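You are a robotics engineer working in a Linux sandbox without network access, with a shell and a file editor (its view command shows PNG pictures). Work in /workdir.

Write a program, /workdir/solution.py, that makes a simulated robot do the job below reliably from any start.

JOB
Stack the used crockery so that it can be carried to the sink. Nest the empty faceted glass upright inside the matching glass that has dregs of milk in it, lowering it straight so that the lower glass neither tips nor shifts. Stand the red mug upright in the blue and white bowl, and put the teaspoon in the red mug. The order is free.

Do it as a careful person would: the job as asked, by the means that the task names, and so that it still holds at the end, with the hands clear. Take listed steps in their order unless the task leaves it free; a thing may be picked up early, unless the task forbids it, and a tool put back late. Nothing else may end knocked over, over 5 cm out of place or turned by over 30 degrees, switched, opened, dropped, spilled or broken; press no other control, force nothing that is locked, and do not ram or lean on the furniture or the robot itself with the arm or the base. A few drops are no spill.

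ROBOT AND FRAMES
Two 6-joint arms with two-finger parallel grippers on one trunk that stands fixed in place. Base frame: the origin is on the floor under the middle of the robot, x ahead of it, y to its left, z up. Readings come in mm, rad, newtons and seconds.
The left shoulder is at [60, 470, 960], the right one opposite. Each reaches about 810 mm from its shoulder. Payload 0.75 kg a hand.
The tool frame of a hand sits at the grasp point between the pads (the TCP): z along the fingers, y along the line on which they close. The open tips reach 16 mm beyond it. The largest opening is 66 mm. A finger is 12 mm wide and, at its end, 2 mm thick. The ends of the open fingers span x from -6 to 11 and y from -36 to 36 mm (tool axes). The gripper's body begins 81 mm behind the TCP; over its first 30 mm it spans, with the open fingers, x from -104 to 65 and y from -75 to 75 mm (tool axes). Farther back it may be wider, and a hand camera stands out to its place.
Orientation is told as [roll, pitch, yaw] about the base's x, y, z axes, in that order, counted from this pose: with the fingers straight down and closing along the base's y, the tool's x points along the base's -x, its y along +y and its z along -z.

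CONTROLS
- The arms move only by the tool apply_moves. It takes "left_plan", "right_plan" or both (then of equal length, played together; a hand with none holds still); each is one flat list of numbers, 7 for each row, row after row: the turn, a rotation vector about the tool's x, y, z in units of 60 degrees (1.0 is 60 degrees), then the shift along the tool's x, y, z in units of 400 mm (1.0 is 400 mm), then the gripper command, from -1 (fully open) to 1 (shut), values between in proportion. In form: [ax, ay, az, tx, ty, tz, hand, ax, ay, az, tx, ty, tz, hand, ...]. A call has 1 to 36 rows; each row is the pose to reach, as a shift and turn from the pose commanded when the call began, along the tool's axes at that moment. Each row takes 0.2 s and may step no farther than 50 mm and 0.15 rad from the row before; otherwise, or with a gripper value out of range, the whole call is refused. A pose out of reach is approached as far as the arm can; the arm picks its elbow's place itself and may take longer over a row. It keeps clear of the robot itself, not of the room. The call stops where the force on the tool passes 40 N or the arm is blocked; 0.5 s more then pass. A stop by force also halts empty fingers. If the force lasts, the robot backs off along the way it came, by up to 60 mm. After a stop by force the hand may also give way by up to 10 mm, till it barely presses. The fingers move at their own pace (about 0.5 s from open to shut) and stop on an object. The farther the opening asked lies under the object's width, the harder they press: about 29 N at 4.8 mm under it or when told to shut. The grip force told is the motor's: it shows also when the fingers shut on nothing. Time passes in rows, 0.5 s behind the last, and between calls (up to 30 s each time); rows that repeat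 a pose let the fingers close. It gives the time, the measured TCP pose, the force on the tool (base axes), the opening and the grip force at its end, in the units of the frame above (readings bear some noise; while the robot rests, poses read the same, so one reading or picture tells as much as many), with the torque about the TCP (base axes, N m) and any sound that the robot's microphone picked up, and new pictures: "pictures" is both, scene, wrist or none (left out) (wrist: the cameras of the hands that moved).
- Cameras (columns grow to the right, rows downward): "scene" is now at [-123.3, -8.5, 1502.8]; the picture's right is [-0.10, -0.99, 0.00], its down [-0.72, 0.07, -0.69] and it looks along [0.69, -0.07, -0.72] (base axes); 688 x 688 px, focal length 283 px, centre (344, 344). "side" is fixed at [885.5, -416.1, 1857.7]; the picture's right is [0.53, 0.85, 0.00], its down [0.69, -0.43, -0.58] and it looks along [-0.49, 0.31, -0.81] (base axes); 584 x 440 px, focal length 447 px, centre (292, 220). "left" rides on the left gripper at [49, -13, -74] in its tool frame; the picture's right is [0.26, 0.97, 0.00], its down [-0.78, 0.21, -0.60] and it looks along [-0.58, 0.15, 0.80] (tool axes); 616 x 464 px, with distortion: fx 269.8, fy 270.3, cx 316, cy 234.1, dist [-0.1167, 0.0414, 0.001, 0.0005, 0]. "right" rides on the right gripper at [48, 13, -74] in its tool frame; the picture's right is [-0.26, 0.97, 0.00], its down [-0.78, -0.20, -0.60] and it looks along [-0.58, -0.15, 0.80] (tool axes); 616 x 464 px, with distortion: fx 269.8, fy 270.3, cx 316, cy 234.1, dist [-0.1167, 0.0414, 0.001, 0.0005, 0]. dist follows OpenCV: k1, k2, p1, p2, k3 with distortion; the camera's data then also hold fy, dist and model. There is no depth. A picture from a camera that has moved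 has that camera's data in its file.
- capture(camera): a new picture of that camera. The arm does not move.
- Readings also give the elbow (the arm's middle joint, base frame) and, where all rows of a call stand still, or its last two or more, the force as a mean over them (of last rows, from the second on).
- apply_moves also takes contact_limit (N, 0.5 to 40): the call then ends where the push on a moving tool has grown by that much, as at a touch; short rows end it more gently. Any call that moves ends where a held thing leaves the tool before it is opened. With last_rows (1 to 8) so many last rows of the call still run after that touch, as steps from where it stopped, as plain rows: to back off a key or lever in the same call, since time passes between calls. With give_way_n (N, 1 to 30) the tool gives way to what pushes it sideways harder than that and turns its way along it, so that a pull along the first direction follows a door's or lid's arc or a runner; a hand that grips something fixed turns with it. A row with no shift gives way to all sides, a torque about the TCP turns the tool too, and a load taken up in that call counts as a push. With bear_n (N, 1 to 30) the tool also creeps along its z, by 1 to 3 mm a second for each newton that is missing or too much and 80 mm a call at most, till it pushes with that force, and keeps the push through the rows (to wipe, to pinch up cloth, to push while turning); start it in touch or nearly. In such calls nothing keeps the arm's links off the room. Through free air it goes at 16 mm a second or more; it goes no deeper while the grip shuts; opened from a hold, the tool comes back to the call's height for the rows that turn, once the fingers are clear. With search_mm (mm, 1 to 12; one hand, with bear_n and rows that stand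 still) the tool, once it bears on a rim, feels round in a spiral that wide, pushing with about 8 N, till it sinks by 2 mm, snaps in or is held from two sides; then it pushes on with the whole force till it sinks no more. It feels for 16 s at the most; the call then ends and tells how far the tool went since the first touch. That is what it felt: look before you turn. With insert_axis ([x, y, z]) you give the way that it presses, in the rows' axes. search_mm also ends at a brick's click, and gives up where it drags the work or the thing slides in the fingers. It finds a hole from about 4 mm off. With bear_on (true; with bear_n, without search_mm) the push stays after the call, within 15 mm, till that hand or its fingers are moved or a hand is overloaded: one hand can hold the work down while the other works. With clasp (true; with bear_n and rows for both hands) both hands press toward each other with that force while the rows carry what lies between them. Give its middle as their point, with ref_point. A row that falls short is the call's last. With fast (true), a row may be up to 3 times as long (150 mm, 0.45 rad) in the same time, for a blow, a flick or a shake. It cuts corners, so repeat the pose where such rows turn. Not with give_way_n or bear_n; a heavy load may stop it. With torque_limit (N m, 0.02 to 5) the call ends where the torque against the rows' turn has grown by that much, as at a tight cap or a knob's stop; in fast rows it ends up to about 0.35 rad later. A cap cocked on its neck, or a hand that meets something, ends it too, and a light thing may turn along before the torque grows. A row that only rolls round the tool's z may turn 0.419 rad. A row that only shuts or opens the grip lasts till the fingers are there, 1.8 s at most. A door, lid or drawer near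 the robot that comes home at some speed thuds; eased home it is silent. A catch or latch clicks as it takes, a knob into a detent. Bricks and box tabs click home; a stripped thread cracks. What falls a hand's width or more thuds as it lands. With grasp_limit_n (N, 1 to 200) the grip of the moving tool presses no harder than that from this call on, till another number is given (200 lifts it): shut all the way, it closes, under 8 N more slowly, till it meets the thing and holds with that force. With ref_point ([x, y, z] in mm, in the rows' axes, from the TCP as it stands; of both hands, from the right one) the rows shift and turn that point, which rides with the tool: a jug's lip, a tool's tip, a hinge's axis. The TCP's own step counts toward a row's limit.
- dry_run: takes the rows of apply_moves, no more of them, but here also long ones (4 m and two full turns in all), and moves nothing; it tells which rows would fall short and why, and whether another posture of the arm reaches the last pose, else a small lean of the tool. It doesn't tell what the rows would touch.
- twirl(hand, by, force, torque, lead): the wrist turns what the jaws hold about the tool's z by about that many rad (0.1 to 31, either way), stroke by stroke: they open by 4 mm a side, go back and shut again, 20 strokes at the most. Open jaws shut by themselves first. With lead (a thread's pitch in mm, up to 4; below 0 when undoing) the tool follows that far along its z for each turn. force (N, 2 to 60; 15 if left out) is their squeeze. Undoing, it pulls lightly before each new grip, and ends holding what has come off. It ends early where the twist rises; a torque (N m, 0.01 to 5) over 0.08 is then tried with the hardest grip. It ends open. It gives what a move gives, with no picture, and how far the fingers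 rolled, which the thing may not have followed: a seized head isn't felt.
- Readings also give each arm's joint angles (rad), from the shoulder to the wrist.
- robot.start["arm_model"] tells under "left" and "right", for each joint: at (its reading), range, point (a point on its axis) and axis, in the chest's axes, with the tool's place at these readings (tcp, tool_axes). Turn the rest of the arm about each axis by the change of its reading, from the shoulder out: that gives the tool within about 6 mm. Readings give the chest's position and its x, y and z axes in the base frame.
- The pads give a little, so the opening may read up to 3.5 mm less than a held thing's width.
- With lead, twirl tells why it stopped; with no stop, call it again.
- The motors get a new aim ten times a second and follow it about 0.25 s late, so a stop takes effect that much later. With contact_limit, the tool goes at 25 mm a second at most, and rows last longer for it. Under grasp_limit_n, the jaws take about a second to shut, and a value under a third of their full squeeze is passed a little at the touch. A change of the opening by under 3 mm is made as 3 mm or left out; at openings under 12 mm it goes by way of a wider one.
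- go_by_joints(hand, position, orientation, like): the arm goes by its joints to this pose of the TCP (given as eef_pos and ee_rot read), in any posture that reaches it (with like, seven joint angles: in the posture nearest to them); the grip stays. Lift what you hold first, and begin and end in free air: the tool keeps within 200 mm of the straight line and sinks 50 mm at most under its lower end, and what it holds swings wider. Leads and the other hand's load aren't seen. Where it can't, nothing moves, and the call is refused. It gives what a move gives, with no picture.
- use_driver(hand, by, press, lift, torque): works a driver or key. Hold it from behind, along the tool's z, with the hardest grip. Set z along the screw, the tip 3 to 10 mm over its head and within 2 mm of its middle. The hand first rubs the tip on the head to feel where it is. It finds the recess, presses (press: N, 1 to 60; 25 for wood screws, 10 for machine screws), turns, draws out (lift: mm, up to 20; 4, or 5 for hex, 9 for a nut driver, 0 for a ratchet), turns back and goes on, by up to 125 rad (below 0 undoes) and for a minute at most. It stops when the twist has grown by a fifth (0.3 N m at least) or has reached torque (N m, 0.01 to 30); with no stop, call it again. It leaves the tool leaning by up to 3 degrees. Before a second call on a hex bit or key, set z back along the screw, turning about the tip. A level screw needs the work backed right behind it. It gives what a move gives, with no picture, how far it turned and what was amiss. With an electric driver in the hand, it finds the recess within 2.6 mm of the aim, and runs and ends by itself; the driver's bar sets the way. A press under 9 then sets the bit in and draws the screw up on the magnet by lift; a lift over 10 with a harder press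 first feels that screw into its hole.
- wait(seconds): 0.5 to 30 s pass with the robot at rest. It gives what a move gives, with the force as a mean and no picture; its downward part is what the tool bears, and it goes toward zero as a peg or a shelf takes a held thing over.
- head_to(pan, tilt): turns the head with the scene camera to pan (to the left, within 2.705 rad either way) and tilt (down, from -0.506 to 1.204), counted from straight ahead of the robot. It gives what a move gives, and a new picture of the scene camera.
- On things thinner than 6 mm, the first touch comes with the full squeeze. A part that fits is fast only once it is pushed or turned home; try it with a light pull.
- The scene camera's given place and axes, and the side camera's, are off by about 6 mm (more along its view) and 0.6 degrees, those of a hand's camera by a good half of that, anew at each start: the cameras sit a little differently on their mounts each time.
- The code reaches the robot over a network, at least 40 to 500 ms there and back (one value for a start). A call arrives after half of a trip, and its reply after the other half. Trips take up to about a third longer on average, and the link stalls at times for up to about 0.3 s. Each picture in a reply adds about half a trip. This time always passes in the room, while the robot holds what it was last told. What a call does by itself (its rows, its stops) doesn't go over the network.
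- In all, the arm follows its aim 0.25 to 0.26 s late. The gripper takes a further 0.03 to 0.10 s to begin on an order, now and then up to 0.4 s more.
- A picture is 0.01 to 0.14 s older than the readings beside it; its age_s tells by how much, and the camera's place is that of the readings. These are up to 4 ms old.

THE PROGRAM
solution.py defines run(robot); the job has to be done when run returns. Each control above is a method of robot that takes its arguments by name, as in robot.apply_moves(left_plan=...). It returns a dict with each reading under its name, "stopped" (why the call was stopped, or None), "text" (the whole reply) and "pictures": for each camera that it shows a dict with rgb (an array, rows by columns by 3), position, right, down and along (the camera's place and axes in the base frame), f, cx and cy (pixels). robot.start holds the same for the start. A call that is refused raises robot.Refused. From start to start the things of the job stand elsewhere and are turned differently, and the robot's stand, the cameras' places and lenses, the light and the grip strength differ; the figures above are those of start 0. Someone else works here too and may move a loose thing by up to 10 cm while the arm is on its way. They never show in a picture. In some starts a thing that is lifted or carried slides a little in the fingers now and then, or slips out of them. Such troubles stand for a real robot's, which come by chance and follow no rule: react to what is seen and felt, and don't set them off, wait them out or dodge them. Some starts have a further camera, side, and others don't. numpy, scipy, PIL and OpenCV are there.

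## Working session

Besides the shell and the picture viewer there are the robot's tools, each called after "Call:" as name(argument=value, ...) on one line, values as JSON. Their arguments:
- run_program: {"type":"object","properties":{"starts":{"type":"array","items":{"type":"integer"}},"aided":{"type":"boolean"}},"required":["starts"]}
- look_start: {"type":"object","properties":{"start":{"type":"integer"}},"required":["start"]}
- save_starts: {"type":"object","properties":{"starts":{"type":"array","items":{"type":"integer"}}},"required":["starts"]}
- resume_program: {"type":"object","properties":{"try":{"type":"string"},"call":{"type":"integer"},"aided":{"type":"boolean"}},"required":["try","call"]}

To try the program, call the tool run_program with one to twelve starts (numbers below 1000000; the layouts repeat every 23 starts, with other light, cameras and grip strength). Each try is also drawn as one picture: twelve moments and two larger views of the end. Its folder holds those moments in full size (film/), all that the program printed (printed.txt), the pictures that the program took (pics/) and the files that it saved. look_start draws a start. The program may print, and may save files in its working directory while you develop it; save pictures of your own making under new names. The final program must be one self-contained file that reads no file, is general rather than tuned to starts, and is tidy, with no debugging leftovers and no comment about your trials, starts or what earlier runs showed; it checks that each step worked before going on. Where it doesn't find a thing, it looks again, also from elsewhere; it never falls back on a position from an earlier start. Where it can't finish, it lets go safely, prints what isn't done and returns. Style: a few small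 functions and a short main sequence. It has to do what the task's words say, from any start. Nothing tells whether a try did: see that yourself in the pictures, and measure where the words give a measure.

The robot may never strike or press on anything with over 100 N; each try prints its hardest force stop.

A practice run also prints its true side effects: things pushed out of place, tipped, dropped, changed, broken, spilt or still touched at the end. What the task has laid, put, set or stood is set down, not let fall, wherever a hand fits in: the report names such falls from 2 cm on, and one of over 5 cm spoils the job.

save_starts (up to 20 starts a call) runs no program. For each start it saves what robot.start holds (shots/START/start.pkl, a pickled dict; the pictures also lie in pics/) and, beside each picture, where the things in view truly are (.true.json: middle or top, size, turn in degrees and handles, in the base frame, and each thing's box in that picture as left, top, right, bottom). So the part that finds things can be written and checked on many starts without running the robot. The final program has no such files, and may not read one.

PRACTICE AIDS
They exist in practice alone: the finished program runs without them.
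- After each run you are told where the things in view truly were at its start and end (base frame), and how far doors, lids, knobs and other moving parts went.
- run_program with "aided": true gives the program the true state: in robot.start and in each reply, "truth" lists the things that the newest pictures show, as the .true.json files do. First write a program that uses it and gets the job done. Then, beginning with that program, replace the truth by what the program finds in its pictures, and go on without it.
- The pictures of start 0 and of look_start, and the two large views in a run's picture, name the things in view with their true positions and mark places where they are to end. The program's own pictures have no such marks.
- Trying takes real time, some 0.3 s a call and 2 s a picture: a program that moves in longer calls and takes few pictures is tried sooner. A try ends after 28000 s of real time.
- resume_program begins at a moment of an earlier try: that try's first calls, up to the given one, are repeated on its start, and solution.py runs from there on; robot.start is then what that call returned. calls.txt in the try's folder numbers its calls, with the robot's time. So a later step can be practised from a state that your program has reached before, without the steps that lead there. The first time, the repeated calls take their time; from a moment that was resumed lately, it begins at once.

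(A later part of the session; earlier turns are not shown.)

Call:
run_program(starts=[48,50,51,52,55,56,57,60,63,64,65,67], aided=true)

```text
start 48: the program ran to its end; ended at 387 s after 192 calls; force stops 0; side effects: none; picture: runs/015_start48/film.png
truly, at the start (base frame, mm): faceted glass middle [485.0, -198.0, 965.0], turned -20.0 degrees; faceted glass middle [435.0, -442.0, 965.0], turned 76.0 degrees; mug middle [422.0, 134.0, 967.0], turned 160.0 degrees; cereal bowl middle [436.0, 358.0, 954.0], turned -169.0 degrees; teaspoon middle [409.0, -57.0, 927.0], turned -55.0 degrees; black probe middle [645.0, 428.0, 926.0], turned -90.0 degrees; red probe middle [670.0, 428.0, 926.0], turned -90.0 degrees
truly, at the end (base frame, mm): faceted glass middle [434.0, -442.0, 998.0], turned -17.0 degrees; faceted glass middle [434.0, -442.0, 965.0], turned 77.0 degrees; mug middle [424.0, 354.0, 980.0], turned -166.0 degrees; cereal bowl middle [436.0, 358.0, 954.0], turned -169.0 degrees; teaspoon middle [438.0, 332.0, 1008.0], turned 70.0 degrees; black probe middle [645.0, 428.0, 926.0], turned -90.0 degrees
truly, parts that move: multimeter dial turns from -90 (shut) to 90 (open) degrees: 0 at the start, 0 to 0 on the way, 0 at the end; tool drawer slides from 0 (shut) to 420 (open) mm: 0 at the start, 0 to 0 on the way, 0 at the end; crockery door turns from 0 (shut) to 100 (open) degrees: 0 at the start, 0 to 0 on the way, 0 at the end
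354, 980, 2), ('cerea', 436, 358, 954, 0), ('teasp', 409, -57, 927, 0)]
 v31 c136 red mug: a=0.90 [ 445.4  358.8 1029.6] yaw 0 tilt 1.0 d [0.3 0.8 0.7] | err [3.  0.2 2.1] true yaw -166.0 tilt 2
 v32 c138 red mug: a=0.93 [ 445.9  359.4 1029.3] yaw -0 tilt 2.2 d [ 0.5  0.6 -0.3] | err [3.5 0.8 1.8] true yaw -166.0 tilt 2
  located red mug [ 445.9  359.4 1029.3] yaw -168 tilt 2.2 | err [3.5 0.8 1.8] true yaw -166.0 tilt 2
  IS_IN v32 teaspoon False 0.93 [410.5 -66.1 920. ] yaw -55 tilt 0.0 False
 v33 c140 teaspoon: a=0.84 [414.8 -57.9 920. ] yaw -54 tilt 0.0 d [ 0.3 -0.3  0. ] | err [ 5.8 -0.9  0. ] true yaw -55.0 tilt 0
 v34 c142 teaspoon: a=0.87 [414.7 -59.2 920. ] yaw -54 tilt 0.0 d [-0.1 -1.3  0. ] | err [ 5.7 -2.2  0. ] true yaw -55.0 tilt 0
  located teaspoon [414.7 -59.2 920. ] yaw -54 tilt 0.0 | err [ 5.7 -2.2  0. ] true yaw -55.0 tilt 0
PLAN t297 teaspoon left tilt -30 [-1.   0.5  1.4  0.1  0.8 -0.1]  [ 1.5 -0.1  0.3 -3.5 -1.1  1.2] [-0.8  0.   0.7] 31
 v35 c144 teaspoon: a=0.86 [413.6 -57.  920. ] yaw -54 tilt 0.0 d [-1.1  2.2  0. ] | err [4.6 0.  0. ] true yaw -55.0 tilt 0
 v36 c146 teaspoon: a=0.81 [414.2 -58.2 920. ] yaw -55 tilt 0.0 d [ 0.7 -1.3  0. ] | err [ 5.2 -1.2  0. ] true yaw -55.0 tilt 0
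   lower c158 left 8.3 gap 27.8 off [ 0.3 -0.1] 28:29.4/7 .. 9:10.9/6 6:8.2/6 3:8.0/14 0:8.2/15 -3:8.2/17 6:8.3/0
 v37 c161 HELD teaspoon: a=0.97 [414.5 -58.  935.1] yaw -55 tilt 0.5 hold [-37.8   0.5  43. ] chg [-1.1  0.5  0.6  0.   0.   0. ] | err [ 6.5 -1.   0.1] true yaw -56.0 tilt 2
 v32 c161 red mug: a=0.96 [ 443.8  359.4 1029. ] yaw -168 tilt 2.1 d [-2.1  0.  -0.3] | err [1.4 0.8 1.5] true yaw -166.0 tilt 2
  carried c163 t340 lowest 135 off [ 0.4 -0.7] [ 0.1  0.1  1.3 -0.8  1.8 -1.7]
 v38 c164 HELD teaspoon: a=1.00 [ 443.5  347.6 1123.6] yaw 84 tilt 80.5 hold [-40.2   0.8  44.4] chg [-2.4  0.2  1.4  0.   0.   0. ] | err [1.5 1.6 0.6] true yaw -44.0 tilt 91
  MOVED? v38 red mug False sum 0.0 seen 0 at [-6 -6]
   lower c185 left -0.6 gap 7.9 off [-2.3  0.3] 101:99.8/8 .. 7:10.6/4 4:9.3/5 2:6.0/4 -1:3.6/5 -4:2.1/6 -7:-0.6/5
  let go 7.9 [ 442.5  348.6 1009.8] yaw 82 tilt 79.6
 v39 c191 red mug: a=0.85 [ 443.6  358.7 1028.7] yaw -168 tilt 0.5 d [-0.2 -0.8 -0.3] | err [1.1 0.1 1.2] true yaw -166.0 tilt 1
  IS_IN v39 teaspoon True 0.85 [ 443.4  347.8 1007.4] yaw 90 tilt 80.0 [('facet', 434, -442, 998, 0), ('facet', 434, -442, 965, 0), ('mug', 424, 354, 980, 1), ('cerea', 436, 358, 954, 0), ('teasp', 438, 332, 1008, 78)]
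END t 387.3 calls 192 real 468

start 50: the program ran to its end; ended at 376 s after 196 calls; force stops 0; side effects: none; picture: runs/015_start50/film.png
truly, at the start (base frame, mm): faceted glass middle [348.0, -135.0, 965.0], turned -56.0 degrees; faceted glass middle [443.0, -378.0, 965.0], turned 24.0 degrees; mug middle [399.0, 5.0, 967.0], turned -72.0 degrees; cereal bowl middle [403.0, 349.0, 954.0], turned 119.0 degrees; teaspoon middle [298.0, 128.0, 927.0], turned -99.0 degrees; black probe middle [545.0, 477.0, 926.0], turned -90.0 degrees; red probe middle [570.0, 477.0, 926.0], turned -90.0 degrees; cross-head screwdriver middle [550.0, -120.0, 934.0], turned 86.0 degrees; plug fuse middle [619.0, 455.0, 923.0], turned -82.0 degrees; black test lead middle [584.0, 635.0, 923.0]; red test lead middle [608.0, 595.0, 923.0]; spanner middle [595.0, 265.0, 923.0], turned -42.0 degrees; plug fuse middle [664.0, 480.0, 923.0], turned -82.0 degrees
truly, at the end (base frame, mm): faceted glass middle [443.0, -378.0, 996.0], turned -98.0 degrees; faceted glass middle [443.0, -378.0, 965.0], turned 25.0 degrees; mug middle [415.0, 343.0, 980.0], turned -25.0 degrees; cereal bowl middle [403.0, 349.0, 954.0], turned 118.0 degrees; teaspoon middle [419.0, 351.0, 1004.0], turned 180.0 degrees; black probe middle [545.0, 477.0, 926.0], turned -90.0 degrees; red probe middle [570.0, 477.0, 926.0], turned -90.0 degrees; hob screw middle [590.0, -460.0, 928.0], turned -90.0 degrees; hob screw middle [586.0, -550.0, 923.0], turned -87.0 degrees; hob screw middle [612.0, -518.0, 923.0], turned 47.0 degrees; black test lead middle [584.0, 635.0, 923.0]; red test lead middle [608.0, 595.0, 923.0]; blanking cap middle [620.0, -330.0, 944.0], turned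 -90.0 degrees; gas union middle [620.0, -330.0, 935.0], turned -90.0 degrees; spanner middle [595.0, 265.0, 923.0], turned -42.0 degrees; insulating tape middle [600.0, -680.0, 929.0], turned -90.0 degrees
truly, parts that move: tool drawer slides from 0 (shut) to 420 (open) mm: 0 at the start, 0 to 0 on the way, 0 at the end
80, 2), ('cerea', 403, 349, 954, 0), ('teasp', 298, 128, 927, 0)]
 v32 c139 red mug: a=0.94 [ 394.7  351.7 1031.7] yaw -0 tilt 2.7 d [-1.5  0.1  2.5] | err [-3.1  0.7  4.2] true yaw -25.0 tilt 2
 v33 c141 red mug: a=0.93 [ 395.6  351.2 1029.4] yaw 0 tilt 2.5 d [ 1.  -0.5 -2.2] | err [-2.1  0.2  1.9] true yaw -25.0 tilt 2
  located red mug [ 395.6  351.2 1029.4] yaw -24 tilt 2.5 | err [-2.1  0.2  1.9] true yaw -25.0 tilt 2
  IS_IN v33 teaspoon False 0.93 [301.7 127.5 920. ] yaw -100 tilt 0.0 False
 v34 c143 teaspoon: a=0.88 [298.7 128.  920. ] yaw -98 tilt 0.0 d [ 0.6 -0.5  0. ] | err [0.7 0.  0. ] true yaw -99.0 tilt 0
 v35 c145 teaspoon: a=0.82 [298.9 128.4 920. ] yaw -98 tilt 0.0 d [0.2 0.4 0. ] | err [0.9 0.4 0. ] true yaw -99.0 tilt 0
  located teaspoon [298.9 128.4 920. ] yaw -98 tilt 0.0 | err [0.9 0.4 0. ] true yaw -99.0 tilt 0
PLAN t284 teaspoon left tilt -25 [-0.7  0.   2.  -0.4  0.9  1.3]  [ 1.8 -0.  -0.  -3.6  1.  -2.7] [-0.6 -0.2 -0.5] 49
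 v36 c147 teaspoon: a=0.82 [298.6 128.1 920. ] yaw -98 tilt 0.0 d [-0.3 -0.4  0. ] | err [0.6 0.1 0. ] true yaw -99.0 tilt 0
 v37 c149 teaspoon: a=0.81 [298.8 130.3 920. ] yaw -98 tilt 0.0 d [0.1 2.2 0. ] | err [0.8 2.3 0. ] true yaw -99.0 tilt 0
   lower c163 left 8.6 gap 27.8 off [ 2.  -0.9] 24:31.9/8 .. 4:10.7/7 1:8.4/10 -2:8.4/16 -5:8.3/22 -8:8.5/27 1:8.6/7
 v38 c166 HELD teaspoon: a=1.00 [300.1 126.8 932.8] yaw -98 tilt 0.4 hold [-40.4   1.   39.5] chg [-1.6  1.   0.7  0.   0.   0. ] | err [ 2.1 -0.2 -0.2] true yaw -100.0 tilt 2
 v33 c166 red mug: a=0.92 [ 394.8  351.6 1029. ] yaw -24 tilt 2.4 d [-0.8  0.4 -0.4] | err [-3.   0.6  1.5] true yaw -25.0 tilt 2
  carried c167 t329 lowest 130 off [-1.8 -1.9] [-0.6 -0.4  1.8  0.5  1.   2.5]
 v39 c168 HELD teaspoon: a=1.00 [ 411.6  350.6 1118.1] yaw -180 tilt 73.4 hold [-41.1  -0.2  39.8] chg [-0.7 -1.2  0.3  0.   0.   0. ] | err [3.6 0.6 4.1] true yaw 177.0 tilt 74
  MOVED? v39 red mug False sum -10.4 seen 13 at [-1  0]
   lower c188 left -0.5 gap 7.9 off [-2.4  2.1] 111:97.9/9 .. 17:13.3/7 14:10.9/8 11:8.6/8 8:5.5/7 5:3.4/7 2:-0.5/8
  let go 7.9 [ 412.6  352.6 1007.5] yaw -177 tilt 75.4
 v40 c195 red mug: a=0.96 [ 394.7  351.7 1029.9] yaw -24 tilt 2.3 d [-0.1  0.1  0.8] | err [-3.1  0.7  2.4] true yaw -25.0 tilt 2
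  IS_IN v40 teaspoon True 0.96 [ 413.6  351.2 1004.9] yaw 180 tilt 74.0 [('facet', 443, -378, 996, 0), ('facet', 443, -378, 965, 0), ('mug', 415, 343, 980, 2), ('cerea', 403, 349, 954, 0), ('teasp', 419, 351, 1004, 69)]
END t 376.2 calls 196 real 458

start 51: the program ran to its end; ended at 331 s after 176 calls; force stops 0; side effects: none; picture: runs/015_start51/film.png
truly, at the start (base frame, mm): faceted glass middle [475.0, -188.0, 965.0], turned 166.0 degrees; faceted glass middle [446.0, -304.0, 965.0], turned 71.0 degrees; mug middle [538.0, 89.0, 967.0], turned -84.0 degrees; cereal bowl middle [467.0, 345.0, 954.0], turned 121.0 degrees; teaspoon middle [409.0, 88.0, 927.0], turned -105.0 degrees; black probe middle [645.0, 478.0, 926.0], turned -90.0 degrees; red probe middle [670.0, 478.0, 926.0], turned -90.0 degrees
truly, at the end (base frame, mm): faceted glass middle [446.0, -303.0, 997.0], turned 167.0 degrees; faceted glass middle [446.0, -304.0, 965.0], turned 70.0 degrees; mug middle [475.0, 334.0, 981.0], turned -66.0 degrees; cereal bowl middle [469.0, 345.0, 954.0], turned 120.0 degrees; teaspoon middle [487.0, 350.0, 1004.0], turned 180.0 degrees; black probe middle [645.0, 478.0, 926.0], turned -90.0 degrees
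truly, parts that move: tool drawer slides from 0 (shut) to 420 (open) mm: 0 at the start, 0 to 0 on the way, 0 at the end
a', 469, 345, 954, 0), ('teasp', 409, 88, 927, 0)]
 v24 c118 red mug: a=0.92 [ 466.6  350.5 1029. ] yaw 0 tilt 3.0 d [-1.   0.7  0.9] | err [ 0.3 -0.8  0.5] true yaw -66.0 tilt 2
 v25 c120 red mug: a=0.93 [ 467.4  350.8 1028.6] yaw 0 tilt 2.1 d [ 0.8  0.3 -0.4] | err [ 1.1 -0.6  0.1] true yaw -66.0 tilt 2
  located red mug [ 467.4  350.8 1028.6] yaw -68 tilt 2.1 | err [ 1.1 -0.6  0.1] true yaw -66.0 tilt 2
  IS_IN v25 teaspoon False 0.93 [420.5  86.  920. ] yaw -105 tilt 0.0 False
 v26 c122 teaspoon: a=0.88 [412.3  89.  920. ] yaw -104 tilt 0.0 d [ 1.3 -1.   0. ] | err [3.3 1.  0. ] true yaw -105.0 tilt 0
 v27 c124 teaspoon: a=0.82 [412.1  90.1 920. ] yaw -104 tilt 0.0 d [-0.2  1.1  0. ] | err [3.1 2.1 0. ] true yaw -105.0 tilt 0
  located teaspoon [412.1  90.1 920. ] yaw -104 tilt 0.0 | err [3.1 2.1 0. ] true yaw -105.0 tilt 0
PLAN t237 teaspoon left tilt -25 [-0.6  0.4  1.5 -0.5  1.2  1.4]  [ 0.   0.   0.2  0.1 -0.8  2.2] [-0.9 -0.2  0.5] 34
 v28 c126 teaspoon: a=0.87 [411.5  87.6 920. ] yaw -104 tilt 0.0 d [-0.6 -2.5  0. ] | err [ 2.5 -0.4  0. ] true yaw -105.0 tilt 0
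 v29 c128 teaspoon: a=0.86 [411.4  88.9 920. ] yaw -104 tilt 0.0 d [-0.1  1.2  0. ] | err [2.4 0.9 0. ] true yaw -105.0 tilt 0
   lower c141 left 7.3 gap 27.5 off [0.9 0.7] 29:29.1/7 .. 11:11.6/7 8:8.5/6 5:7.3/11 2:7.2/15 -1:7.2/18 6:7.3/4
 v30 c144 HELD teaspoon: a=0.99 [412.2  88.7 934.8] yaw -104 tilt 0.3 hold [-41.2  -0.2  38.4] chg [-1.8 -0.2  0.8  0.   0.   0. ] | err [ 3.2 -0.3 -0.2] true yaw -106.0 tilt 2
 v25 c144 red mug: a=0.92 [ 467.9  350.6 1028.1] yaw -68 tilt 2.0 d [ 0.6 -0.2 -0.5] | err [ 1.7 -0.8 -0.4] true yaw -66.0 tilt 2
  carried c146 t281 lowest 128 off [ 0.2 -3.3] [-0.4 -0.2  1.6  0.4  1.   2.6]
 v31 c147 HELD teaspoon: a=1.00 [ 486.3  346.3 1116.7] yaw -180 tilt 73.4 hold [-41.9   0.   38.7] chg [-0.7  0.2  0.3  0.   0.   0. ] | err [8.3 0.3 1.7] true yaw 176.0 tilt 74
  MOVED? v31 red mug False sum -12.8 seen 16 at [-2  1]
   lower c168 left -0.6 gap 7.9 off [-1.5  1.2] 109:97.8/8 .. 11:14.0/6 8:11.3/7 5:7.8/7 2:4.0/6 -1:1.7/8 -4:-0.6/7
  let go 7.9 [ 486.5  350.4 1006.4] yaw -178 tilt 75.7
 v32 c175 red mug: a=0.92 [ 467.7  350.3 1028.5] yaw -68 tilt 2.1 d [-0.2 -0.3  0.4] | err [ 0.5 -1.1 -0. ] true yaw -66.0 tilt 2
  IS_IN v32 teaspoon True 0.92 [ 486.3  349.8 1003.9] yaw 180 tilt 74.0 [('facet', 446, -303, 997, 1), ('facet', 446, -304, 965, 0), ('mug', 475, 334, 981, 2), ('cerea', 469, 345, 954, 0), ('teasp', 487, 350, 1004, 69)]
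END t 330.5 calls 176 real 403

start 52: the program ran to its end; ended at 357 s after 175 calls; force stops 0; side effects: none; picture: runs/015_start52/film.png
truly, at the start (base frame, mm): faceted glass middle [423.0, -198.0, 965.0], turned -38.0 degrees; faceted glass middle [426.0, -442.0, 965.0], turned -19.0 degrees; mug middle [470.0, 79.0, 967.0], turned -60.0 degrees; cereal bowl middle [412.0, 274.0, 954.0], turned -21.0 degrees; teaspoon middle [380.0, 80.0, 927.0], turned -90.0 degrees; black probe middle [595.0, 427.0, 926.0], turned -90.0 degrees; red probe middle [620.0, 427.0, 926.0], turned -90.0 degrees; black test lead middle [634.0, 585.0, 923.0]; red test lead middle [658.0, 545.0, 923.0]; cross-head screwdriver middle [600.0, -170.0, 934.0], turned 86.0 degrees; plug fuse middle [669.0, 405.0, 923.0], turned -82.0 degrees
truly, at the end (base frame, mm): faceted glass middle [426.0, -442.0, 992.0], turned -96.0 degrees; faceted glass middle [426.0, -442.0, 965.0], turned -19.0 degrees; mug middle [419.0, 262.0, 979.0], turned -61.0 degrees; cereal bowl middle [412.0, 274.0, 954.0], turned -21.0 degrees; teaspoon middle [428.0, 284.0, 1001.0], turned -160.0 degrees; black probe middle [595.0, 427.0, 926.0], turned -90.0 degrees; red probe middle [620.0, 427.0, 926.0], turned -90.0 degrees; hob screw middle [640.0, -510.0, 928.0], turned -90.0 degrees; black test lead middle [634.0, 585.0, 923.0]; hob screw middle [636.0, -600.0, 923.0], turned -87.0 degrees; red test lead middle [658.0, 545.0, 923.0]
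truly, parts that move: multimeter dial turns from -90 (shut) to 90 (open) degrees: 0 at the start, 0 to 0 on the way, 0 at the end; tool drawer slides from 0 (shut) to 420 (open) mm: 0 at the start, 0 to 0 on the way, 0 at the end
62, 980, 3), ('cerea', 412, 274, 954, 0), ('teasp', 380, 80, 927, 0)]
 v24 c119 red mug: a=0.95 [ 401.5  279.9 1029.9] yaw -0 tilt 3.1 d [-0.6  0.1  2.9] | err [-7.2  1.3  2.4] true yaw -61.0 tilt 3
 v25 c121 red mug: a=0.95 [ 402.9  279.  1027.7] yaw 0 tilt 3.7 d [ 1.4 -0.9 -2.2] | err [-5.9  0.4  0.2] true yaw -61.0 tilt 3
  located red mug [ 402.9  279.  1027.7] yaw -60 tilt 3.7 | err [-5.9  0.4  0.2] true yaw -61.0 tilt 3
  IS_IN v25 teaspoon False 0.95 [388.5  74.7 920. ] yaw -90 tilt 0.0 False
 v26 c123 teaspoon: a=0.77 [376.3  81.3 920. ] yaw -90 tilt 0.0 d [ 0.3 -4.9  0. ] | err [-3.7  1.3  0. ] true yaw -90.0 tilt 0
 v27 c125 teaspoon: a=0.84 [376.1  80.5 920. ] yaw -90 tilt 0.0 d [-0.2 -0.8  0. ] | err [-3.9  0.5  0. ] true yaw -90.0 tilt 0
  located teaspoon [376.1  80.5 920. ] yaw -90 tilt 0.0 | err [-3.9  0.5  0. ] true yaw -90.0 tilt 0
PLAN t260 teaspoon left tilt 0 [-0.8  0.4  1.4 -0.   1.3  0.8]  [-0.6 -0.1  0.2  1.5  0.4 -1.5] [-0.2  0.2  0.5] 27
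 v28 c127 teaspoon: a=0.75 [376.5  81.  920. ] yaw -89 tilt 0.0 d [0.4 0.6 0. ] | err [-3.5  1.   0. ] true yaw -90.0 tilt 0
 v29 c129 teaspoon: a=0.83 [376.1  79.8 920. ] yaw -90 tilt 0.0 d [-0.5 -1.2  0. ] | err [-3.9 -0.2  0. ] true yaw -90.0 tilt 0
   lower c143 left 7.1 gap 28.1 off [1. 1.] 29:30.5/6 .. 9:10.6/6 6:8.1/7 3:6.7/12 0:6.7/17 -3:7.0/22 5:7.1/7
 v30 c146 HELD teaspoon: a=1.00 [375.9  81.6 934.1] yaw -90 tilt 0.3 hold [-45.   -0.5  15.1] chg [-0.5 -0.5  0.   0.   0.   0. ] | err [-4.1  0.6  0.1] true yaw -90.0 tilt 0
 v25 c146 red mug: a=0.93 [ 403.9  279.1 1027.1] yaw -60 tilt 3.3 d [ 1.   0.1 -0.7] | err [-4.9  0.5 -0.4] true yaw -61.0 tilt 3
  carried c148 t307 lowest 126 off [-1.5 -1.1] [-1.  -0.2  2.   1.4  1.2  1.4]
 v31 c149 HELD teaspoon: a=1.00 [ 414.5  278.4 1117.2] yaw -165 tilt 79.4 hold [-44.5   0.2  15.1] chg [0.5 0.8 0.  0.  0.  0. ] | err [3.5 1.4 5.2] true yaw -166.0 tilt 80
  MOVED? v31 red mug False sum -16.7 seen 21 at [ 0 -1]
   lower c167 left 1.1 gap 8.2 off [0.5 0.2] 94:99.0/6 .. 10:17.1/6 7:13.0/7 4:10.1/7 1:6.3/6 -2:3.5/6 -5:1.1/7
  let go 8.2 [ 416.3  280.1 1009.6] yaw -164 tilt 80.1
 v32 c174 red mug: a=0.96 [ 404.7  280.1 1027.9] yaw -60 tilt 2.9 d [0.8 0.9 0.9] | err [-5.1  1.4  1.4] true yaw -61.0 tilt 3
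  IS_IN v32 teaspoon True 0.96 [ 415.6  280.1 1005.5] yaw -165 tilt 80.0 [('facet', 426, -442, 992, 0), ('facet', 426, -442, 965, 0), ('mug', 419, 262, 979, 3), ('cerea', 412, 274, 954, 0), ('teasp', 428, 284, 1001, 67)]
END t 357.1 calls 175 real 421

start 55: the program ran to its end; ended at 310 s after 171 calls; force stops 0; side effects: none; picture: runs/015_start55/film.png
truly, at the start (base frame, mm): faceted glass middle [372.0, -105.0, 965.0], turned 6.0 degrees; faceted glass middle [521.0, -297.0, 965.0], turned -107.0 degrees; mug middle [490.0, 38.0, 967.0], turned 33.0 degrees; cereal bowl middle [398.0, 284.0, 954.0], turned 83.0 degrees; teaspoon middle [368.0, 77.0, 927.0], turned -91.0 degrees; black probe middle [595.0, 478.0, 926.0], turned -90.0 degrees; red probe middle [620.0, 478.0, 926.0], turned -90.0 degrees; hob screw middle [640.0, -460.0, 928.0], turned -90.0 degrees; hob screw middle [636.0, -550.0, 923.0], turned -87.0 degrees; hob screw middle [662.0, -518.0, 923.0], turned 47.0 degrees; plug fuse middle [669.0, 455.0, 923.0], turned -82.0 degrees; black test lead middle [634.0, 635.0, 923.0]; red test lead middle [658.0, 595.0, 923.0]; blanking cap middle [670.0, -330.0, 944.0], turned -90.0 degrees
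truly, at the end (base frame, mm): faceted glass middle [520.0, -297.0, 999.0], turned -41.0 degrees; faceted glass middle [520.0, -297.0, 965.0], turned -107.0 degrees; mug middle [411.0, 289.0, 979.0], turned 23.0 degrees; cereal bowl middle [398.0, 284.0, 954.0], turned 83.0 degrees; teaspoon middle [406.0, 296.0, 1001.0], turned -132.0 degrees; black probe middle [595.0, 478.0, 926.0], turned -90.0 degrees; red probe middle [620.0, 478.0, 926.0], turned -90.0 degrees; hob screw middle [640.0, -460.0, 928.0], turned -90.0 degrees; hob screw middle [636.0, -550.0, 923.0], turned -87.0 degrees
truly, parts that move: tool drawer slides from 0 (shut) to 420 (open) mm: 0 at the start, 0 to 0 on the way, 0 at the end
, 0), ('mug', 411, 289, 979, 5), ('cerea', 398, 284, 954, 0), ('teasp', 368, 77, 927, 0)]
 v24 c118 red mug: a=0.95 [ 398.9  282.9 1029.3] yaw 0 tilt 4.8 d [-0.2  0.4  1.8] | err [5.4 1.4 2.8] true yaw 23.0 tilt 5
 v25 c120 red mug: a=0.98 [ 400.   281.9 1027. ] yaw 0 tilt 4.3 d [ 1.2 -1.  -2.3] | err [6.5 0.3 0.5] true yaw 23.0 tilt 5
  located red mug [ 400.   281.9 1027. ] yaw 24 tilt 4.3 | err [6.5 0.3 0.5] true yaw 23.0 tilt 5
  IS_IN v25 teaspoon False 0.98 [372.5  83.  920. ] yaw -90 tilt 0.0 False
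 v26 c122 teaspoon: a=0.76 [376.2  78.2 920. ] yaw -92 tilt 0.0 d [1.2 0.2 0. ] | err [8.2 1.2 0. ] true yaw -91.0 tilt 0
 v27 c124 teaspoon: a=0.85 [375.2  77.8 920. ] yaw -91 tilt 0.0 d [-0.9 -0.4  0. ] | err [7.2 0.8 0. ] true yaw -91.0 tilt 0
  located teaspoon [375.2  77.8 920. ] yaw -91 tilt 0.0 | err [7.2 0.8 0. ] true yaw -91.0 tilt 0
PLAN t231 teaspoon left tilt -5 [-0.8  0.4  1.5 -0.1  1.3  0.8]  [-2.2  0.4 -0.4  5.1 -2.9 -2. ] [-0.4 -0.1  0.7] 30
 v28 c126 teaspoon: a=0.81 [375.4  78.  920. ] yaw -92 tilt 0.0 d [0.2 0.3 0. ] | err [7.4 1.  0. ] true yaw -91.0 tilt 0
 v29 c128 teaspoon: a=0.87 [375.4  75.7 920. ] yaw -92 tilt 0.0 d [-0.  -2.4  0. ] | err [ 7.4 -1.3  0. ] true yaw -91.0 tilt 0
   lower c141 left 7.8 gap 27.6 off [-0.7  0.2] 30:29.6/6 .. 12:12.3/6 9:9.2/7 6:7.8/13 3:7.9/10 0:7.9/20 8:7.8/2
 v30 c144 HELD teaspoon: a=1.00 [372.7  76.1 934.2] yaw -92 tilt 0.3 hold [-43.8  -1.   20.4] chg [ 0.5 -1.  -0.   0.  -0.   0. ] | err [ 5.7 -0.9 -0.8] true yaw -90.0 tilt 2
 v25 c144 red mug: a=0.98 [ 400.7  281.9 1026.7] yaw 24 tilt 4.3 d [ 0.6 -0.1 -0.3] | err [7.1 0.3 0.2] true yaw 23.0 tilt 5
  carried c145 t269 lowest 126 off [-2.3 -1.4] [-0.9  0.1  1.6  1.1  1.8  1.5]
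 v31 c146 HELD teaspoon: a=1.00 [ 414.7  292.3 1116.6] yaw -137 tilt 73.7 hold [-42.6   0.2  20.3] chg [ 1.2  1.2 -0.1  0.  -0.   0. ] | err [14.7  5.3  4.6] true yaw -133.0 tilt 74
  MOVED? v31 red mug False sum -16.8 seen 21 at [0 0]
   lower c164 left 1.0 gap 8.1 off [0.4 1.5] 82:98.4/5 .. 2:16.4/6 -1:13.5/6 -4:10.1/6 -7:6.9/6 -10:4.6/7 -13:1.0/6
  let go 8.1 [ 416.3  295.7 1006.7] yaw -135 tilt 73.8
 v32 c170 red mug: a=0.95 [ 400.4  282.4 1027.6] yaw 24 tilt 4.5 d [-0.3  0.5  0.9] | err [6.8 0.8 1.1] true yaw 23.0 tilt 5
  IS_IN v32 teaspoon True 0.95 [ 415.9  294.3 1002.7] yaw -135 tilt 74.0 [('facet', 520, -297, 999, 1), ('facet', 520, -297, 965, 0), ('mug', 411, 289, 979, 5), ('cerea', 398, 284, 954, 0), ('teasp', 406, 296, 1001, 68)]
END t 310.2 calls 171 real 381

start 56: the program ran to its end; ended at 380 s after 204 calls; force stops 0; side effects: none; picture: runs/015_start56/film.png
truly, at the start (base frame, mm): faceted glass middle [432.0, -76.0, 965.0], turned 92.0 degrees; faceted glass middle [426.0, -353.0, 965.0], turned 7.0 degrees; mug middle [443.0, 41.0, 967.0], turned 176.0 degrees; cereal bowl middle [353.0, 344.0, 954.0], turned 173.0 degrees; teaspoon middle [310.0, 108.0, 927.0], turned 74.0 degrees; black probe middle [545.0, 478.0, 926.0], turned -90.0 degrees; red probe middle [570.0, 478.0, 926.0], turned -90.0 degrees; hob screw middle [590.0, -460.0, 928.0], turned -90.0 degrees; hob screw middle [586.0, -550.0, 923.0], turned -87.0 degrees; hob screw middle [612.0, -518.0, 923.0], turned 47.0 degrees; plug fuse middle [619.0, 455.0, 923.0], turned -82.0 degrees; black test lead middle [584.0, 635.0, 923.0]; red test lead middle [608.0, 595.0, 923.0]; blanking cap middle [620.0, -330.0, 944.0], turned -90.0 degrees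; gas union middle [620.0, -330.0, 935.0], turned -90.0 degrees; spanner middle [595.0, 265.0, 923.0], turned -42.0 degrees
truly, at the end (base frame, mm): faceted glass middle [426.0, -353.0, 998.0], turned 92.0 degrees; faceted glass middle [425.0, -353.0, 965.0], turned 7.0 degrees; mug middle [347.0, 335.0, 980.0], turned -123.0 degrees; cereal bowl middle [355.0, 344.0, 954.0], turned 175.0 degrees; teaspoon middle [356.0, 328.0, 1003.0], turned 91.0 degrees; black probe middle [545.0, 478.0, 926.0], turned -90.0 degrees; red probe middle [570.0, 478.0, 926.0], turned -90.0 degrees; hob screw middle [590.0, -460.0, 928.0], turned -90.0 degrees; hob screw middle [586.0, -550.0, 923.0], turned -87.0 degrees; hob screw middle [612.0, -518.0, 923.0], turned 47.0 degrees; black test lead middle [584.0, 635.0, 923.0]; red test lead middle [608.0, 595.0, 923.0]; blanking cap middle [620.0, -330.0, 944.0], turned -90.0 degrees; gas union middle [620.0, -330.0, 935.0], turned -90.0 degrees; spanner middle [595.0, 265.0, 923.0], turned -42.0 degrees; insulating tape middle [600.0, -680.0, 929.0], turned -90.0 degrees
truly, parts that move: tool drawer slides from 0 (shut) to 420 (open) mm: 0 at the start, 0 to 0 on the way, 0 at the end; multimeter dial turns from -90 (shut) to 90 (open) degrees: 0 at the start, 0 to 0 on the way, 0 at the end; crockery door turns from 0 (shut) to 100 (open) degrees: 0 at the start, 0 to 0 on the way, 0 at the end
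 981, 2), ('cerea', 355, 344, 954, 0), ('teasp', 310, 108, 927, 0)]
 v36 c150 red mug: a=0.95 [ 357.2  347.9 1031.6] yaw 0 tilt 3.2 d [-1.  -0.   1.6] | err [-0.1 -3.   3.1] true yaw -123.0 tilt 2
 v37 c152 red mug: a=0.94 [ 357.8  347.6 1030. ] yaw 0 tilt 2.3 d [ 0.5 -0.3 -1.6] | err [ 0.4 -3.3  1.5] true yaw -123.0 tilt 2
  located red mug [ 357.8  347.6 1030. ] yaw -120 tilt 2.3 | err [ 0.4 -3.3  1.5] true yaw -123.0 tilt 2
  IS_IN v37 teaspoon False 0.94 [317.4 106.4 920. ] yaw 75 tilt 0.0 False
 v38 c154 teaspoon: a=0.90 [314.8 107.  920. ] yaw 75 tilt 0.0 d [-0.6 -1.8  0. ] | err [ 4.8 -1.   0. ] true yaw 74.0 tilt 0
 v39 c156 teaspoon: a=0.91 [313.9 107.  920. ] yaw 75 tilt 0.0 d [-0.9 -0.   0. ] | err [ 3.9 -1.   0. ] true yaw 74.0 tilt 0
  located teaspoon [313.9 107.  920. ] yaw 75 tilt 0.0 | err [ 3.9 -1.   0. ] true yaw 74.0 tilt 0
PLAN t300 teaspoon left tilt -5 [-1.1  0.5  1.3  0.1  1.4 -2.3]  [ 1.8 -0.2  0.  -3.9 -0.2 -1.9] [-0.6  0.5 -0.1] 41
 v40 c158 teaspoon: a=0.99 [314.4 108.3 920. ] yaw 74 tilt 0.0 d [0.6 1.3 0. ] | err [4.4 0.3 0. ] true yaw 74.0 tilt 0
 v41 c160 teaspoon: a=0.96 [314.3 108.2 920. ] yaw 75 tilt 0.0 d [-0.1 -0.1  0. ] | err [4.3 0.2 0. ] true yaw 74.0 tilt 0
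   lower c173 left 8.6 gap 27.6 off [ 0.2 -0.5] 27:27.7/6 .. 12:13.9/6 9:10.1/6 6:8.6/10 3:8.6/16 -0:8.5/20 7:8.6/2
 v42 c176 HELD teaspoon: a=1.00 [314.8 108.6 934.3] yaw 75 tilt 0.3 hold [-45.   -0.2  21.3] chg [-0.7 -0.2  0.1  0.  -0.   0. ] | err [ 4.8  0.6 -0.7] true yaw 75.0 tilt 0
 v37 c176 red mug: a=0.94 [ 357.4  347.5 1030.4] yaw -120 tilt 2.4 d [-0.4 -0.1  0.4] | err [ 0.1 -3.4  1.9] true yaw -123.0 tilt 2
  carried c178 t341 lowest 136 off [0.9 0.3] [ 0.1 -0.2  1.8 -1.1  1.7 -1.4]
 v43 c179 HELD teaspoon: a=1.00 [ 358.4  332.6 1125.6] yaw 88 tilt 74.0 hold [-44.7  -0.2  21.3] chg [ 0.2  0.  -0.   0.  -0.   0. ] | err [ 1.4 -7.4  4.6] true yaw 88.0 tilt 74
  MOVED? v43 red mug False sum -12.8 seen 16 at [-1 -1]
   lower c197 left 0.7 gap 8.1 off [0.2 0.3] 84:101.1/7 .. 2:16.9/6 -2:13.0/6 -5:10.0/6 -8:7.0/7 -11:3.8/7 -14:0.7/6
  let go 8.1 [ 357.8  332.8 1009.9] yaw 90 tilt 74.0
 v44 c203 red mug: a=0.96 [ 357.3  347.6 1030.6] yaw -120 tilt 2.8 d [-0.1  0.1  0.2] | err [-0.  -3.3  3.1] true yaw -123.0 tilt 2
  IS_IN v44 teaspoon True 0.96 [ 357.5  332.4 1006.3] yaw 90 tilt 74.0 [('facet', 426, -353, 998, 1), ('facet', 425, -353, 965, 0), ('mug', 347, 335, 980, 2), ('cerea', 355, 344, 954, 0), ('teasp', 356, 328, 1003, 64)]
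END t 379.9 calls 204 real 461

start 57: the program ran to its end; ended at 351 s after 177 calls; force stops 0; side effects: none; picture: runs/015_start57/film.png
truly, at the start (base frame, mm): faceted glass middle [357.0, -87.0, 965.0], turned 14.0 degrees; faceted glass middle [403.0, -429.0, 965.0], turned 76.0 degrees; mug middle [483.0, 105.0, 967.0], turned -2.0 degrees; cereal bowl middle [409.0, 363.0, 954.0], turned -127.0 degrees; teaspoon middle [375.0, 5.0, 927.0], turned 4.0 degrees; hob screw middle [640.0, -510.0, 928.0], turned -90.0 degrees; hob screw middle [636.0, -600.0, 923.0], turned -87.0 degrees; blanking cap middle [670.0, -380.0, 944.0], turned -90.0 degrees; hob screw middle [662.0, -568.0, 923.0], turned 47.0 degrees; gas union middle [670.0, -380.0, 935.0], turned -90.0 degrees; cross-head screwdriver middle [600.0, -170.0, 934.0], turned 86.0 degrees
truly, at the end (base frame, mm): faceted glass middle [403.0, -429.0, 996.0], turned -32.0 degrees; faceted glass middle [403.0, -429.0, 965.0], turned 75.0 degrees; mug middle [423.0, 363.0, 980.0], turned 6.0 degrees; cereal bowl middle [410.0, 363.0, 954.0], turned -127.0 degrees; teaspoon middle [416.0, 346.0, 1002.0], turned 131.0 degrees; black probe middle [595.0, 428.0, 926.0], turned -90.0 degrees; red probe middle [620.0, 428.0, 926.0], turned -90.0 degrees; hob screw middle [640.0, -510.0, 928.0], turned -90.0 degrees; black test lead middle [634.0, 585.0, 923.0]; red test lead middle [658.0, 545.0, 923.0]; hob screw middle [636.0, -600.0, 923.0], turned -87.0 degrees
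truly, parts that move: multimeter dial turns from -90 (shut) to 90 (open) degrees: 0 at the start, 0 to 0 on the way, 0 at the end; tool drawer slides from 0 (shut) to 420 (open) mm: 0 at the start, 0 to 0 on the way, 0 at the end; crockery door turns from 0 (shut) to 100 (open) degrees: 0 at the start, 0 to 0 on the way, 0 at the end
403, -429, 965, 0), ('mug', 423, 363, 980, 6), ('cerea', 410, 363, 954, 0), ('teasp', 375, 5, 927, 0)]
 v24 c120 red mug: a=0.99 [ 400.   361.7 1030.2] yaw -0 tilt 5.5 d [-1.7  1.1  2.8] | err [-4.1  0.7  2.7] true yaw 6.0 tilt 6
 v25 c122 red mug: a=0.97 [ 401.7  360.3 1028.3] yaw -0 tilt 5.9 d [ 1.6 -1.4 -1.9] | err [-2.4 -0.7  0.8] true yaw 6.0 tilt 6
  located red mug [ 401.7  360.3 1028.3] yaw 4 tilt 5.9 | err [-2.4 -0.7  0.8] true yaw 6.0 tilt 6
  IS_IN v25 teaspoon False 0.97 [369.   -0.3 920. ] yaw 5 tilt 0.0 False
 v26 c124 teaspoon: a=0.84 [375.2   3.6 920. ] yaw 3 tilt 0.0 d [-2.2 -3.1  0. ] | err [ 0.2 -1.4  0. ] true yaw 4.0 tilt 0
 v27 c126 teaspoon: a=0.91 [375.9   2.3 920. ] yaw 3 tilt 0.0 d [ 0.6 -1.2  0. ] | err [ 0.9 -2.7  0. ] true yaw 4.0 tilt 0
  located teaspoon [375.9   2.3 920. ] yaw 3 tilt 0.0 | err [ 0.9 -2.7  0. ] true yaw 4.0 tilt 0
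PLAN t255 teaspoon left tilt -35 [-1.3  0.6  1.3  0.6  1.2 -1.6]  [ 0.   0.9 -1.5 -0.4  0.7  1.6] [-0.4  0.9 -1.2] 30
 v28 c128 teaspoon: a=0.85 [375.9   1.8 920. ] yaw 4 tilt 0.0 d [ 0.1 -0.6  0. ] | err [ 0.9 -3.2  0. ] true yaw 4.0 tilt 0
 v29 c130 teaspoon: a=0.76 [377.3   2.8 920. ] yaw 4 tilt 0.0 d [1.4 1.  0. ] | err [ 2.3 -2.2  0. ] true yaw 4.0 tilt 0
   lower c142 left 8.1 gap 28.5 off [0.2 0.4] 23:30.6/6 .. 3:11.4/6 0:8.3/5 -3:7.9/13 -6:7.8/16 -9:8.0/18 -0:8.1/5
 v30 c145 HELD teaspoon: a=0.95 [377.1   6.  934.5] yaw 4 tilt 0.3 hold [-34.3   1.   46.1] chg [-0.2  1.   0.1  0.  -0.   0. ] | err [ 2.1 -1.   0.5] true yaw 3.0 tilt 2
 v25 c145 red mug: a=0.97 [ 402.1  360.9 1029.4] yaw 4 tilt 5.9 d [0.5 0.6 1.1] | err [-2.  -0.1  1.9] true yaw 6.0 tilt 6
  carried c147 t299 lowest 127 off [1.1 2.6] [-0.1 -0.3  1.6 -0.4  1.3 -2.5]
 v31 c148 HELD teaspoon: a=1.00 [ 420.7  351.2 1117.6] yaw 139 tilt 73.9 hold [-33.3   0.   45.4] chg [ 1.  -1.  -0.7  0.  -0.   0. ] | err [ 4.7 -5.8  7.6] true yaw 139.0 tilt 74
  MOVED? v31 red mug False sum -7.0 seen 9 at [2 1]
   lower c169 left -1.1 gap 8.0 off [-3.  -1.5] 102:97.6/8 .. 12:12.0/5 9:9.1/5 6:7.0/6 3:5.0/6 0:2.3/6 -3:-1.1/4
  let go 8.0 [ 416.7  346.4 1007.4] yaw 132 tilt 74.9
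 v32 c176 red mug: a=0.97 [ 402.2  360.6 1030.5] yaw 4 tilt 5.4 d [ 0.  -0.3  1.1] | err [-1.9 -0.4  3. ] true yaw 6.0 tilt 6
  IS_IN v32 teaspoon True 0.97 [ 418.7  348.1 1005.5] yaw 135 tilt 74.0 [('facet', 403, -429, 996, 1), ('facet', 403, -429, 965, 0), ('mug', 423, 363, 980, 6), ('cerea', 410, 363, 954, 0), ('teasp', 416, 346, 1002, 70)]
END t 350.7 calls 177 real 411

start 60: the program ran to its end; ended at 308 s after 178 calls; force stops 0; side effects: none; picture: runs/015_start60/film.png
truly, at the start (base frame, mm): faceted glass middle [381.0, -24.0, 965.0], turned -173.0 degrees; faceted glass middle [500.0, -267.0, 965.0], turned -77.0 degrees; mug middle [476.0, 131.0, 967.0], turned 76.0 degrees; cereal bowl middle [457.0, 322.0, 954.0], turned 4.0 degrees; teaspoon middle [353.0, 130.0, 927.0], turned 110.0 degrees; hob screw middle [640.0, -460.0, 928.0], turned -90.0 degrees; hob screw middle [636.0, -550.0, 923.0], turned -87.0 degrees; hob screw middle [662.0, -518.0, 923.0], turned 47.0 degrees; blanking cap middle [670.0, -330.0, 944.0], turned -90.0 degrees
truly, at the end (base frame, mm): faceted glass middle [499.0, -267.0, 996.0], turned 160.0 degrees; faceted glass middle [500.0, -266.0, 965.0], turned -76.0 degrees; mug middle [457.0, 334.0, 981.0], turned 93.0 degrees; cereal bowl middle [457.0, 321.0, 954.0], turned 4.0 degrees; teaspoon middle [468.0, 300.0, 1003.0], turned 135.0 degrees; black probe middle [595.0, 478.0, 926.0], turned -90.0 degrees; red probe middle [620.0, 478.0, 926.0], turned -90.0 degrees; hob screw middle [640.0, -460.0, 928.0], turned -90.0 degrees; hob screw middle [636.0, -550.0, 923.0], turned -87.0 degrees
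truly, parts that move: tool drawer slides from 0 (shut) to 420 (open) mm: 0 at the start, 0 to 0 on the way, 0 at the end; crockery door turns from 0 (shut) to 100 (open) degrees: 0 at the start, 0 to 0 on the way, 0 at the end
, 0), ('teasp', 353, 130, 927, 0)]
 v24 c119 red mug: a=0.81 [ 461.2  315.4 1029.4] yaw -0 tilt 6.7 d [ 0.9 -0.6 -1.2] | err [3.2 1.4 0.9] true yaw 93.0 tilt 3
 v25 c121 red mug: a=0.95 [ 462.1  315.5 1030. ] yaw -0 tilt 2.6 d [0.9 0.1 0.6] | err [4.1 1.5 1.5] true yaw 93.0 tilt 3
  located red mug [ 462.1  315.5 1030. ] yaw 92 tilt 2.6 | err [4.1 1.5 1.5] true yaw 93.0 tilt 3
  IS_IN v25 teaspoon False 0.95 [346.6 128.1 920. ] yaw 110 tilt 0.0 False
 v26 c123 teaspoon: a=0.90 [359.5 130.4 920. ] yaw 111 tilt 0.0 d [-1.6 -0.3  0. ] | err [6.5 0.4 0. ] true yaw 110.0 tilt 0
 v27 c125 teaspoon: a=0.82 [360.  129.6 920. ] yaw 111 tilt 0.0 d [ 0.5 -0.8  0. ] | err [ 7.  -0.4  0. ] true yaw 110.0 tilt 0
  located teaspoon [360.  129.6 920. ] yaw 111 tilt 0.0 | err [ 7.  -0.4  0. ] true yaw 110.0 tilt 0
PLAN t219 teaspoon left tilt -10 [-0.9  0.7  1.   0.   1.7 -2.8]  [-0.5  0.2 -0.3  1.1 -1.8 -2.5] [-0.1 -0.1 -0.2] 34
 v28 c127 teaspoon: a=0.83 [359.  131.5 920. ] yaw 109 tilt 0.0 d [-1.   1.9  0. ] | err [6.  1.5 0. ] true yaw 110.0 tilt 0
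 v29 c129 teaspoon: a=0.78 [360.  130.7 920. ] yaw 110 tilt 0.0 d [ 1.  -0.7  0. ] | err [7.  0.7 0. ] true yaw 110.0 tilt 0
   lower c143 left 8.4 gap 28.1 off [-0.2  0.8] 39:34.4/5 .. 14:12.3/5 11:9.3/4 8:8.4/11 5:8.4/12 2:8.3/15 10:8.4/-2
 v30 c146 HELD teaspoon: a=1.00 [358.8 131.  931.9] yaw 111 tilt 0.4 hold [-41.6  -0.2  25.2] chg [ 2.  -0.2 -0.3  0.  -0.   0. ] | err [ 6.8  0.  -0.1] true yaw 111.0 tilt 0
 v25 c146 red mug: a=0.94 [ 462.1  315.2 1030.2] yaw 92 tilt 2.6 d [ 0.1 -0.3  0.2] | err [4.2 1.2 1.7] true yaw 93.0 tilt 3
  carried c148 t262 lowest 125 off [2.3 2.5] [-0.1 -0.2  1.8 -1.   0.8 -2. ]
 v31 c149 HELD teaspoon: a=0.99 [ 478.1  306.2 1111.6] yaw 137 tilt 73.1 hold [-43.6  -0.2  25.6] chg [-2.   0.   0.3  0.  -0.   0. ] | err [12.1 -3.8  3.6] true yaw 136.0 tilt 73
  MOVED? v31 red mug False sum -8.2 seen 11 at [0 3]
   settle c152 off [-1.7 -1.1  1.3  0.1 -0.1 -0.2]
   lower c170 left -1.1 gap 8.2 off [-1.8 -2.1] 97:98.6/5 .. 11:13.9/6 7:10.5/5 5:7.3/6 2:5.0/6 -1:2.5/6 -4:-1.1/6
  let go 8.2 [ 474.4  301.4 1008. ] yaw 134 tilt 73.8
 v32 c177 red mug: a=0.93 [ 461.4  315.7 1031.5] yaw 92 tilt 2.7 d [-0.7  0.5  1.3] | err [3.4 0.7 3. ] true yaw 93.0 tilt 3
  IS_IN v32 teaspoon True 0.93 [ 476.2  303.2 1006. ] yaw 135 tilt 74.0 [('facet', 499, -267, 996, 1), ('facet', 500, -266, 965, 0), ('mug', 457, 334, 981, 3), ('cerea', 457, 321, 954, 0), ('teasp', 468, 300, 1003, 67)]
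END t 308.0 calls 178 real 384

start 63: the program ran to its end; ended at 501 s after 242 calls; force stops 0; side effects: none; picture: runs/015_start63/film.png
truly, at the start (base frame, mm): faceted glass middle [514.0, -73.0, 965.0], turned -98.0 degrees; faceted glass middle [469.0, -352.0, 965.0], turned 140.0 degrees; mug middle [518.0, 73.0, 967.0], turned -75.0 degrees; cereal bowl middle [383.0, 267.0, 954.0], turned -5.0 degrees; teaspoon middle [364.0, -17.0, 927.0], turned 129.0 degrees; black probe middle [595.0, 428.0, 926.0], turned -90.0 degrees; red probe middle [620.0, 428.0, 926.0], turned -90.0 degrees; hob screw middle [640.0, -510.0, 928.0], turned -90.0 degrees; black test lead middle [634.0, 585.0, 923.0]; hob screw middle [636.0, -600.0, 923.0], turned -87.0 degrees; red test lead middle [658.0, 545.0, 923.0]; blanking cap middle [670.0, -380.0, 944.0], turned -90.0 degrees; hob screw middle [662.0, -568.0, 923.0], turned 47.0 degrees; gas union middle [670.0, -380.0, 935.0], turned -90.0 degrees; plug fuse middle [669.0, 405.0, 923.0], turned -82.0 degrees; cross-head screwdriver middle [600.0, -170.0, 934.0], turned 86.0 degrees
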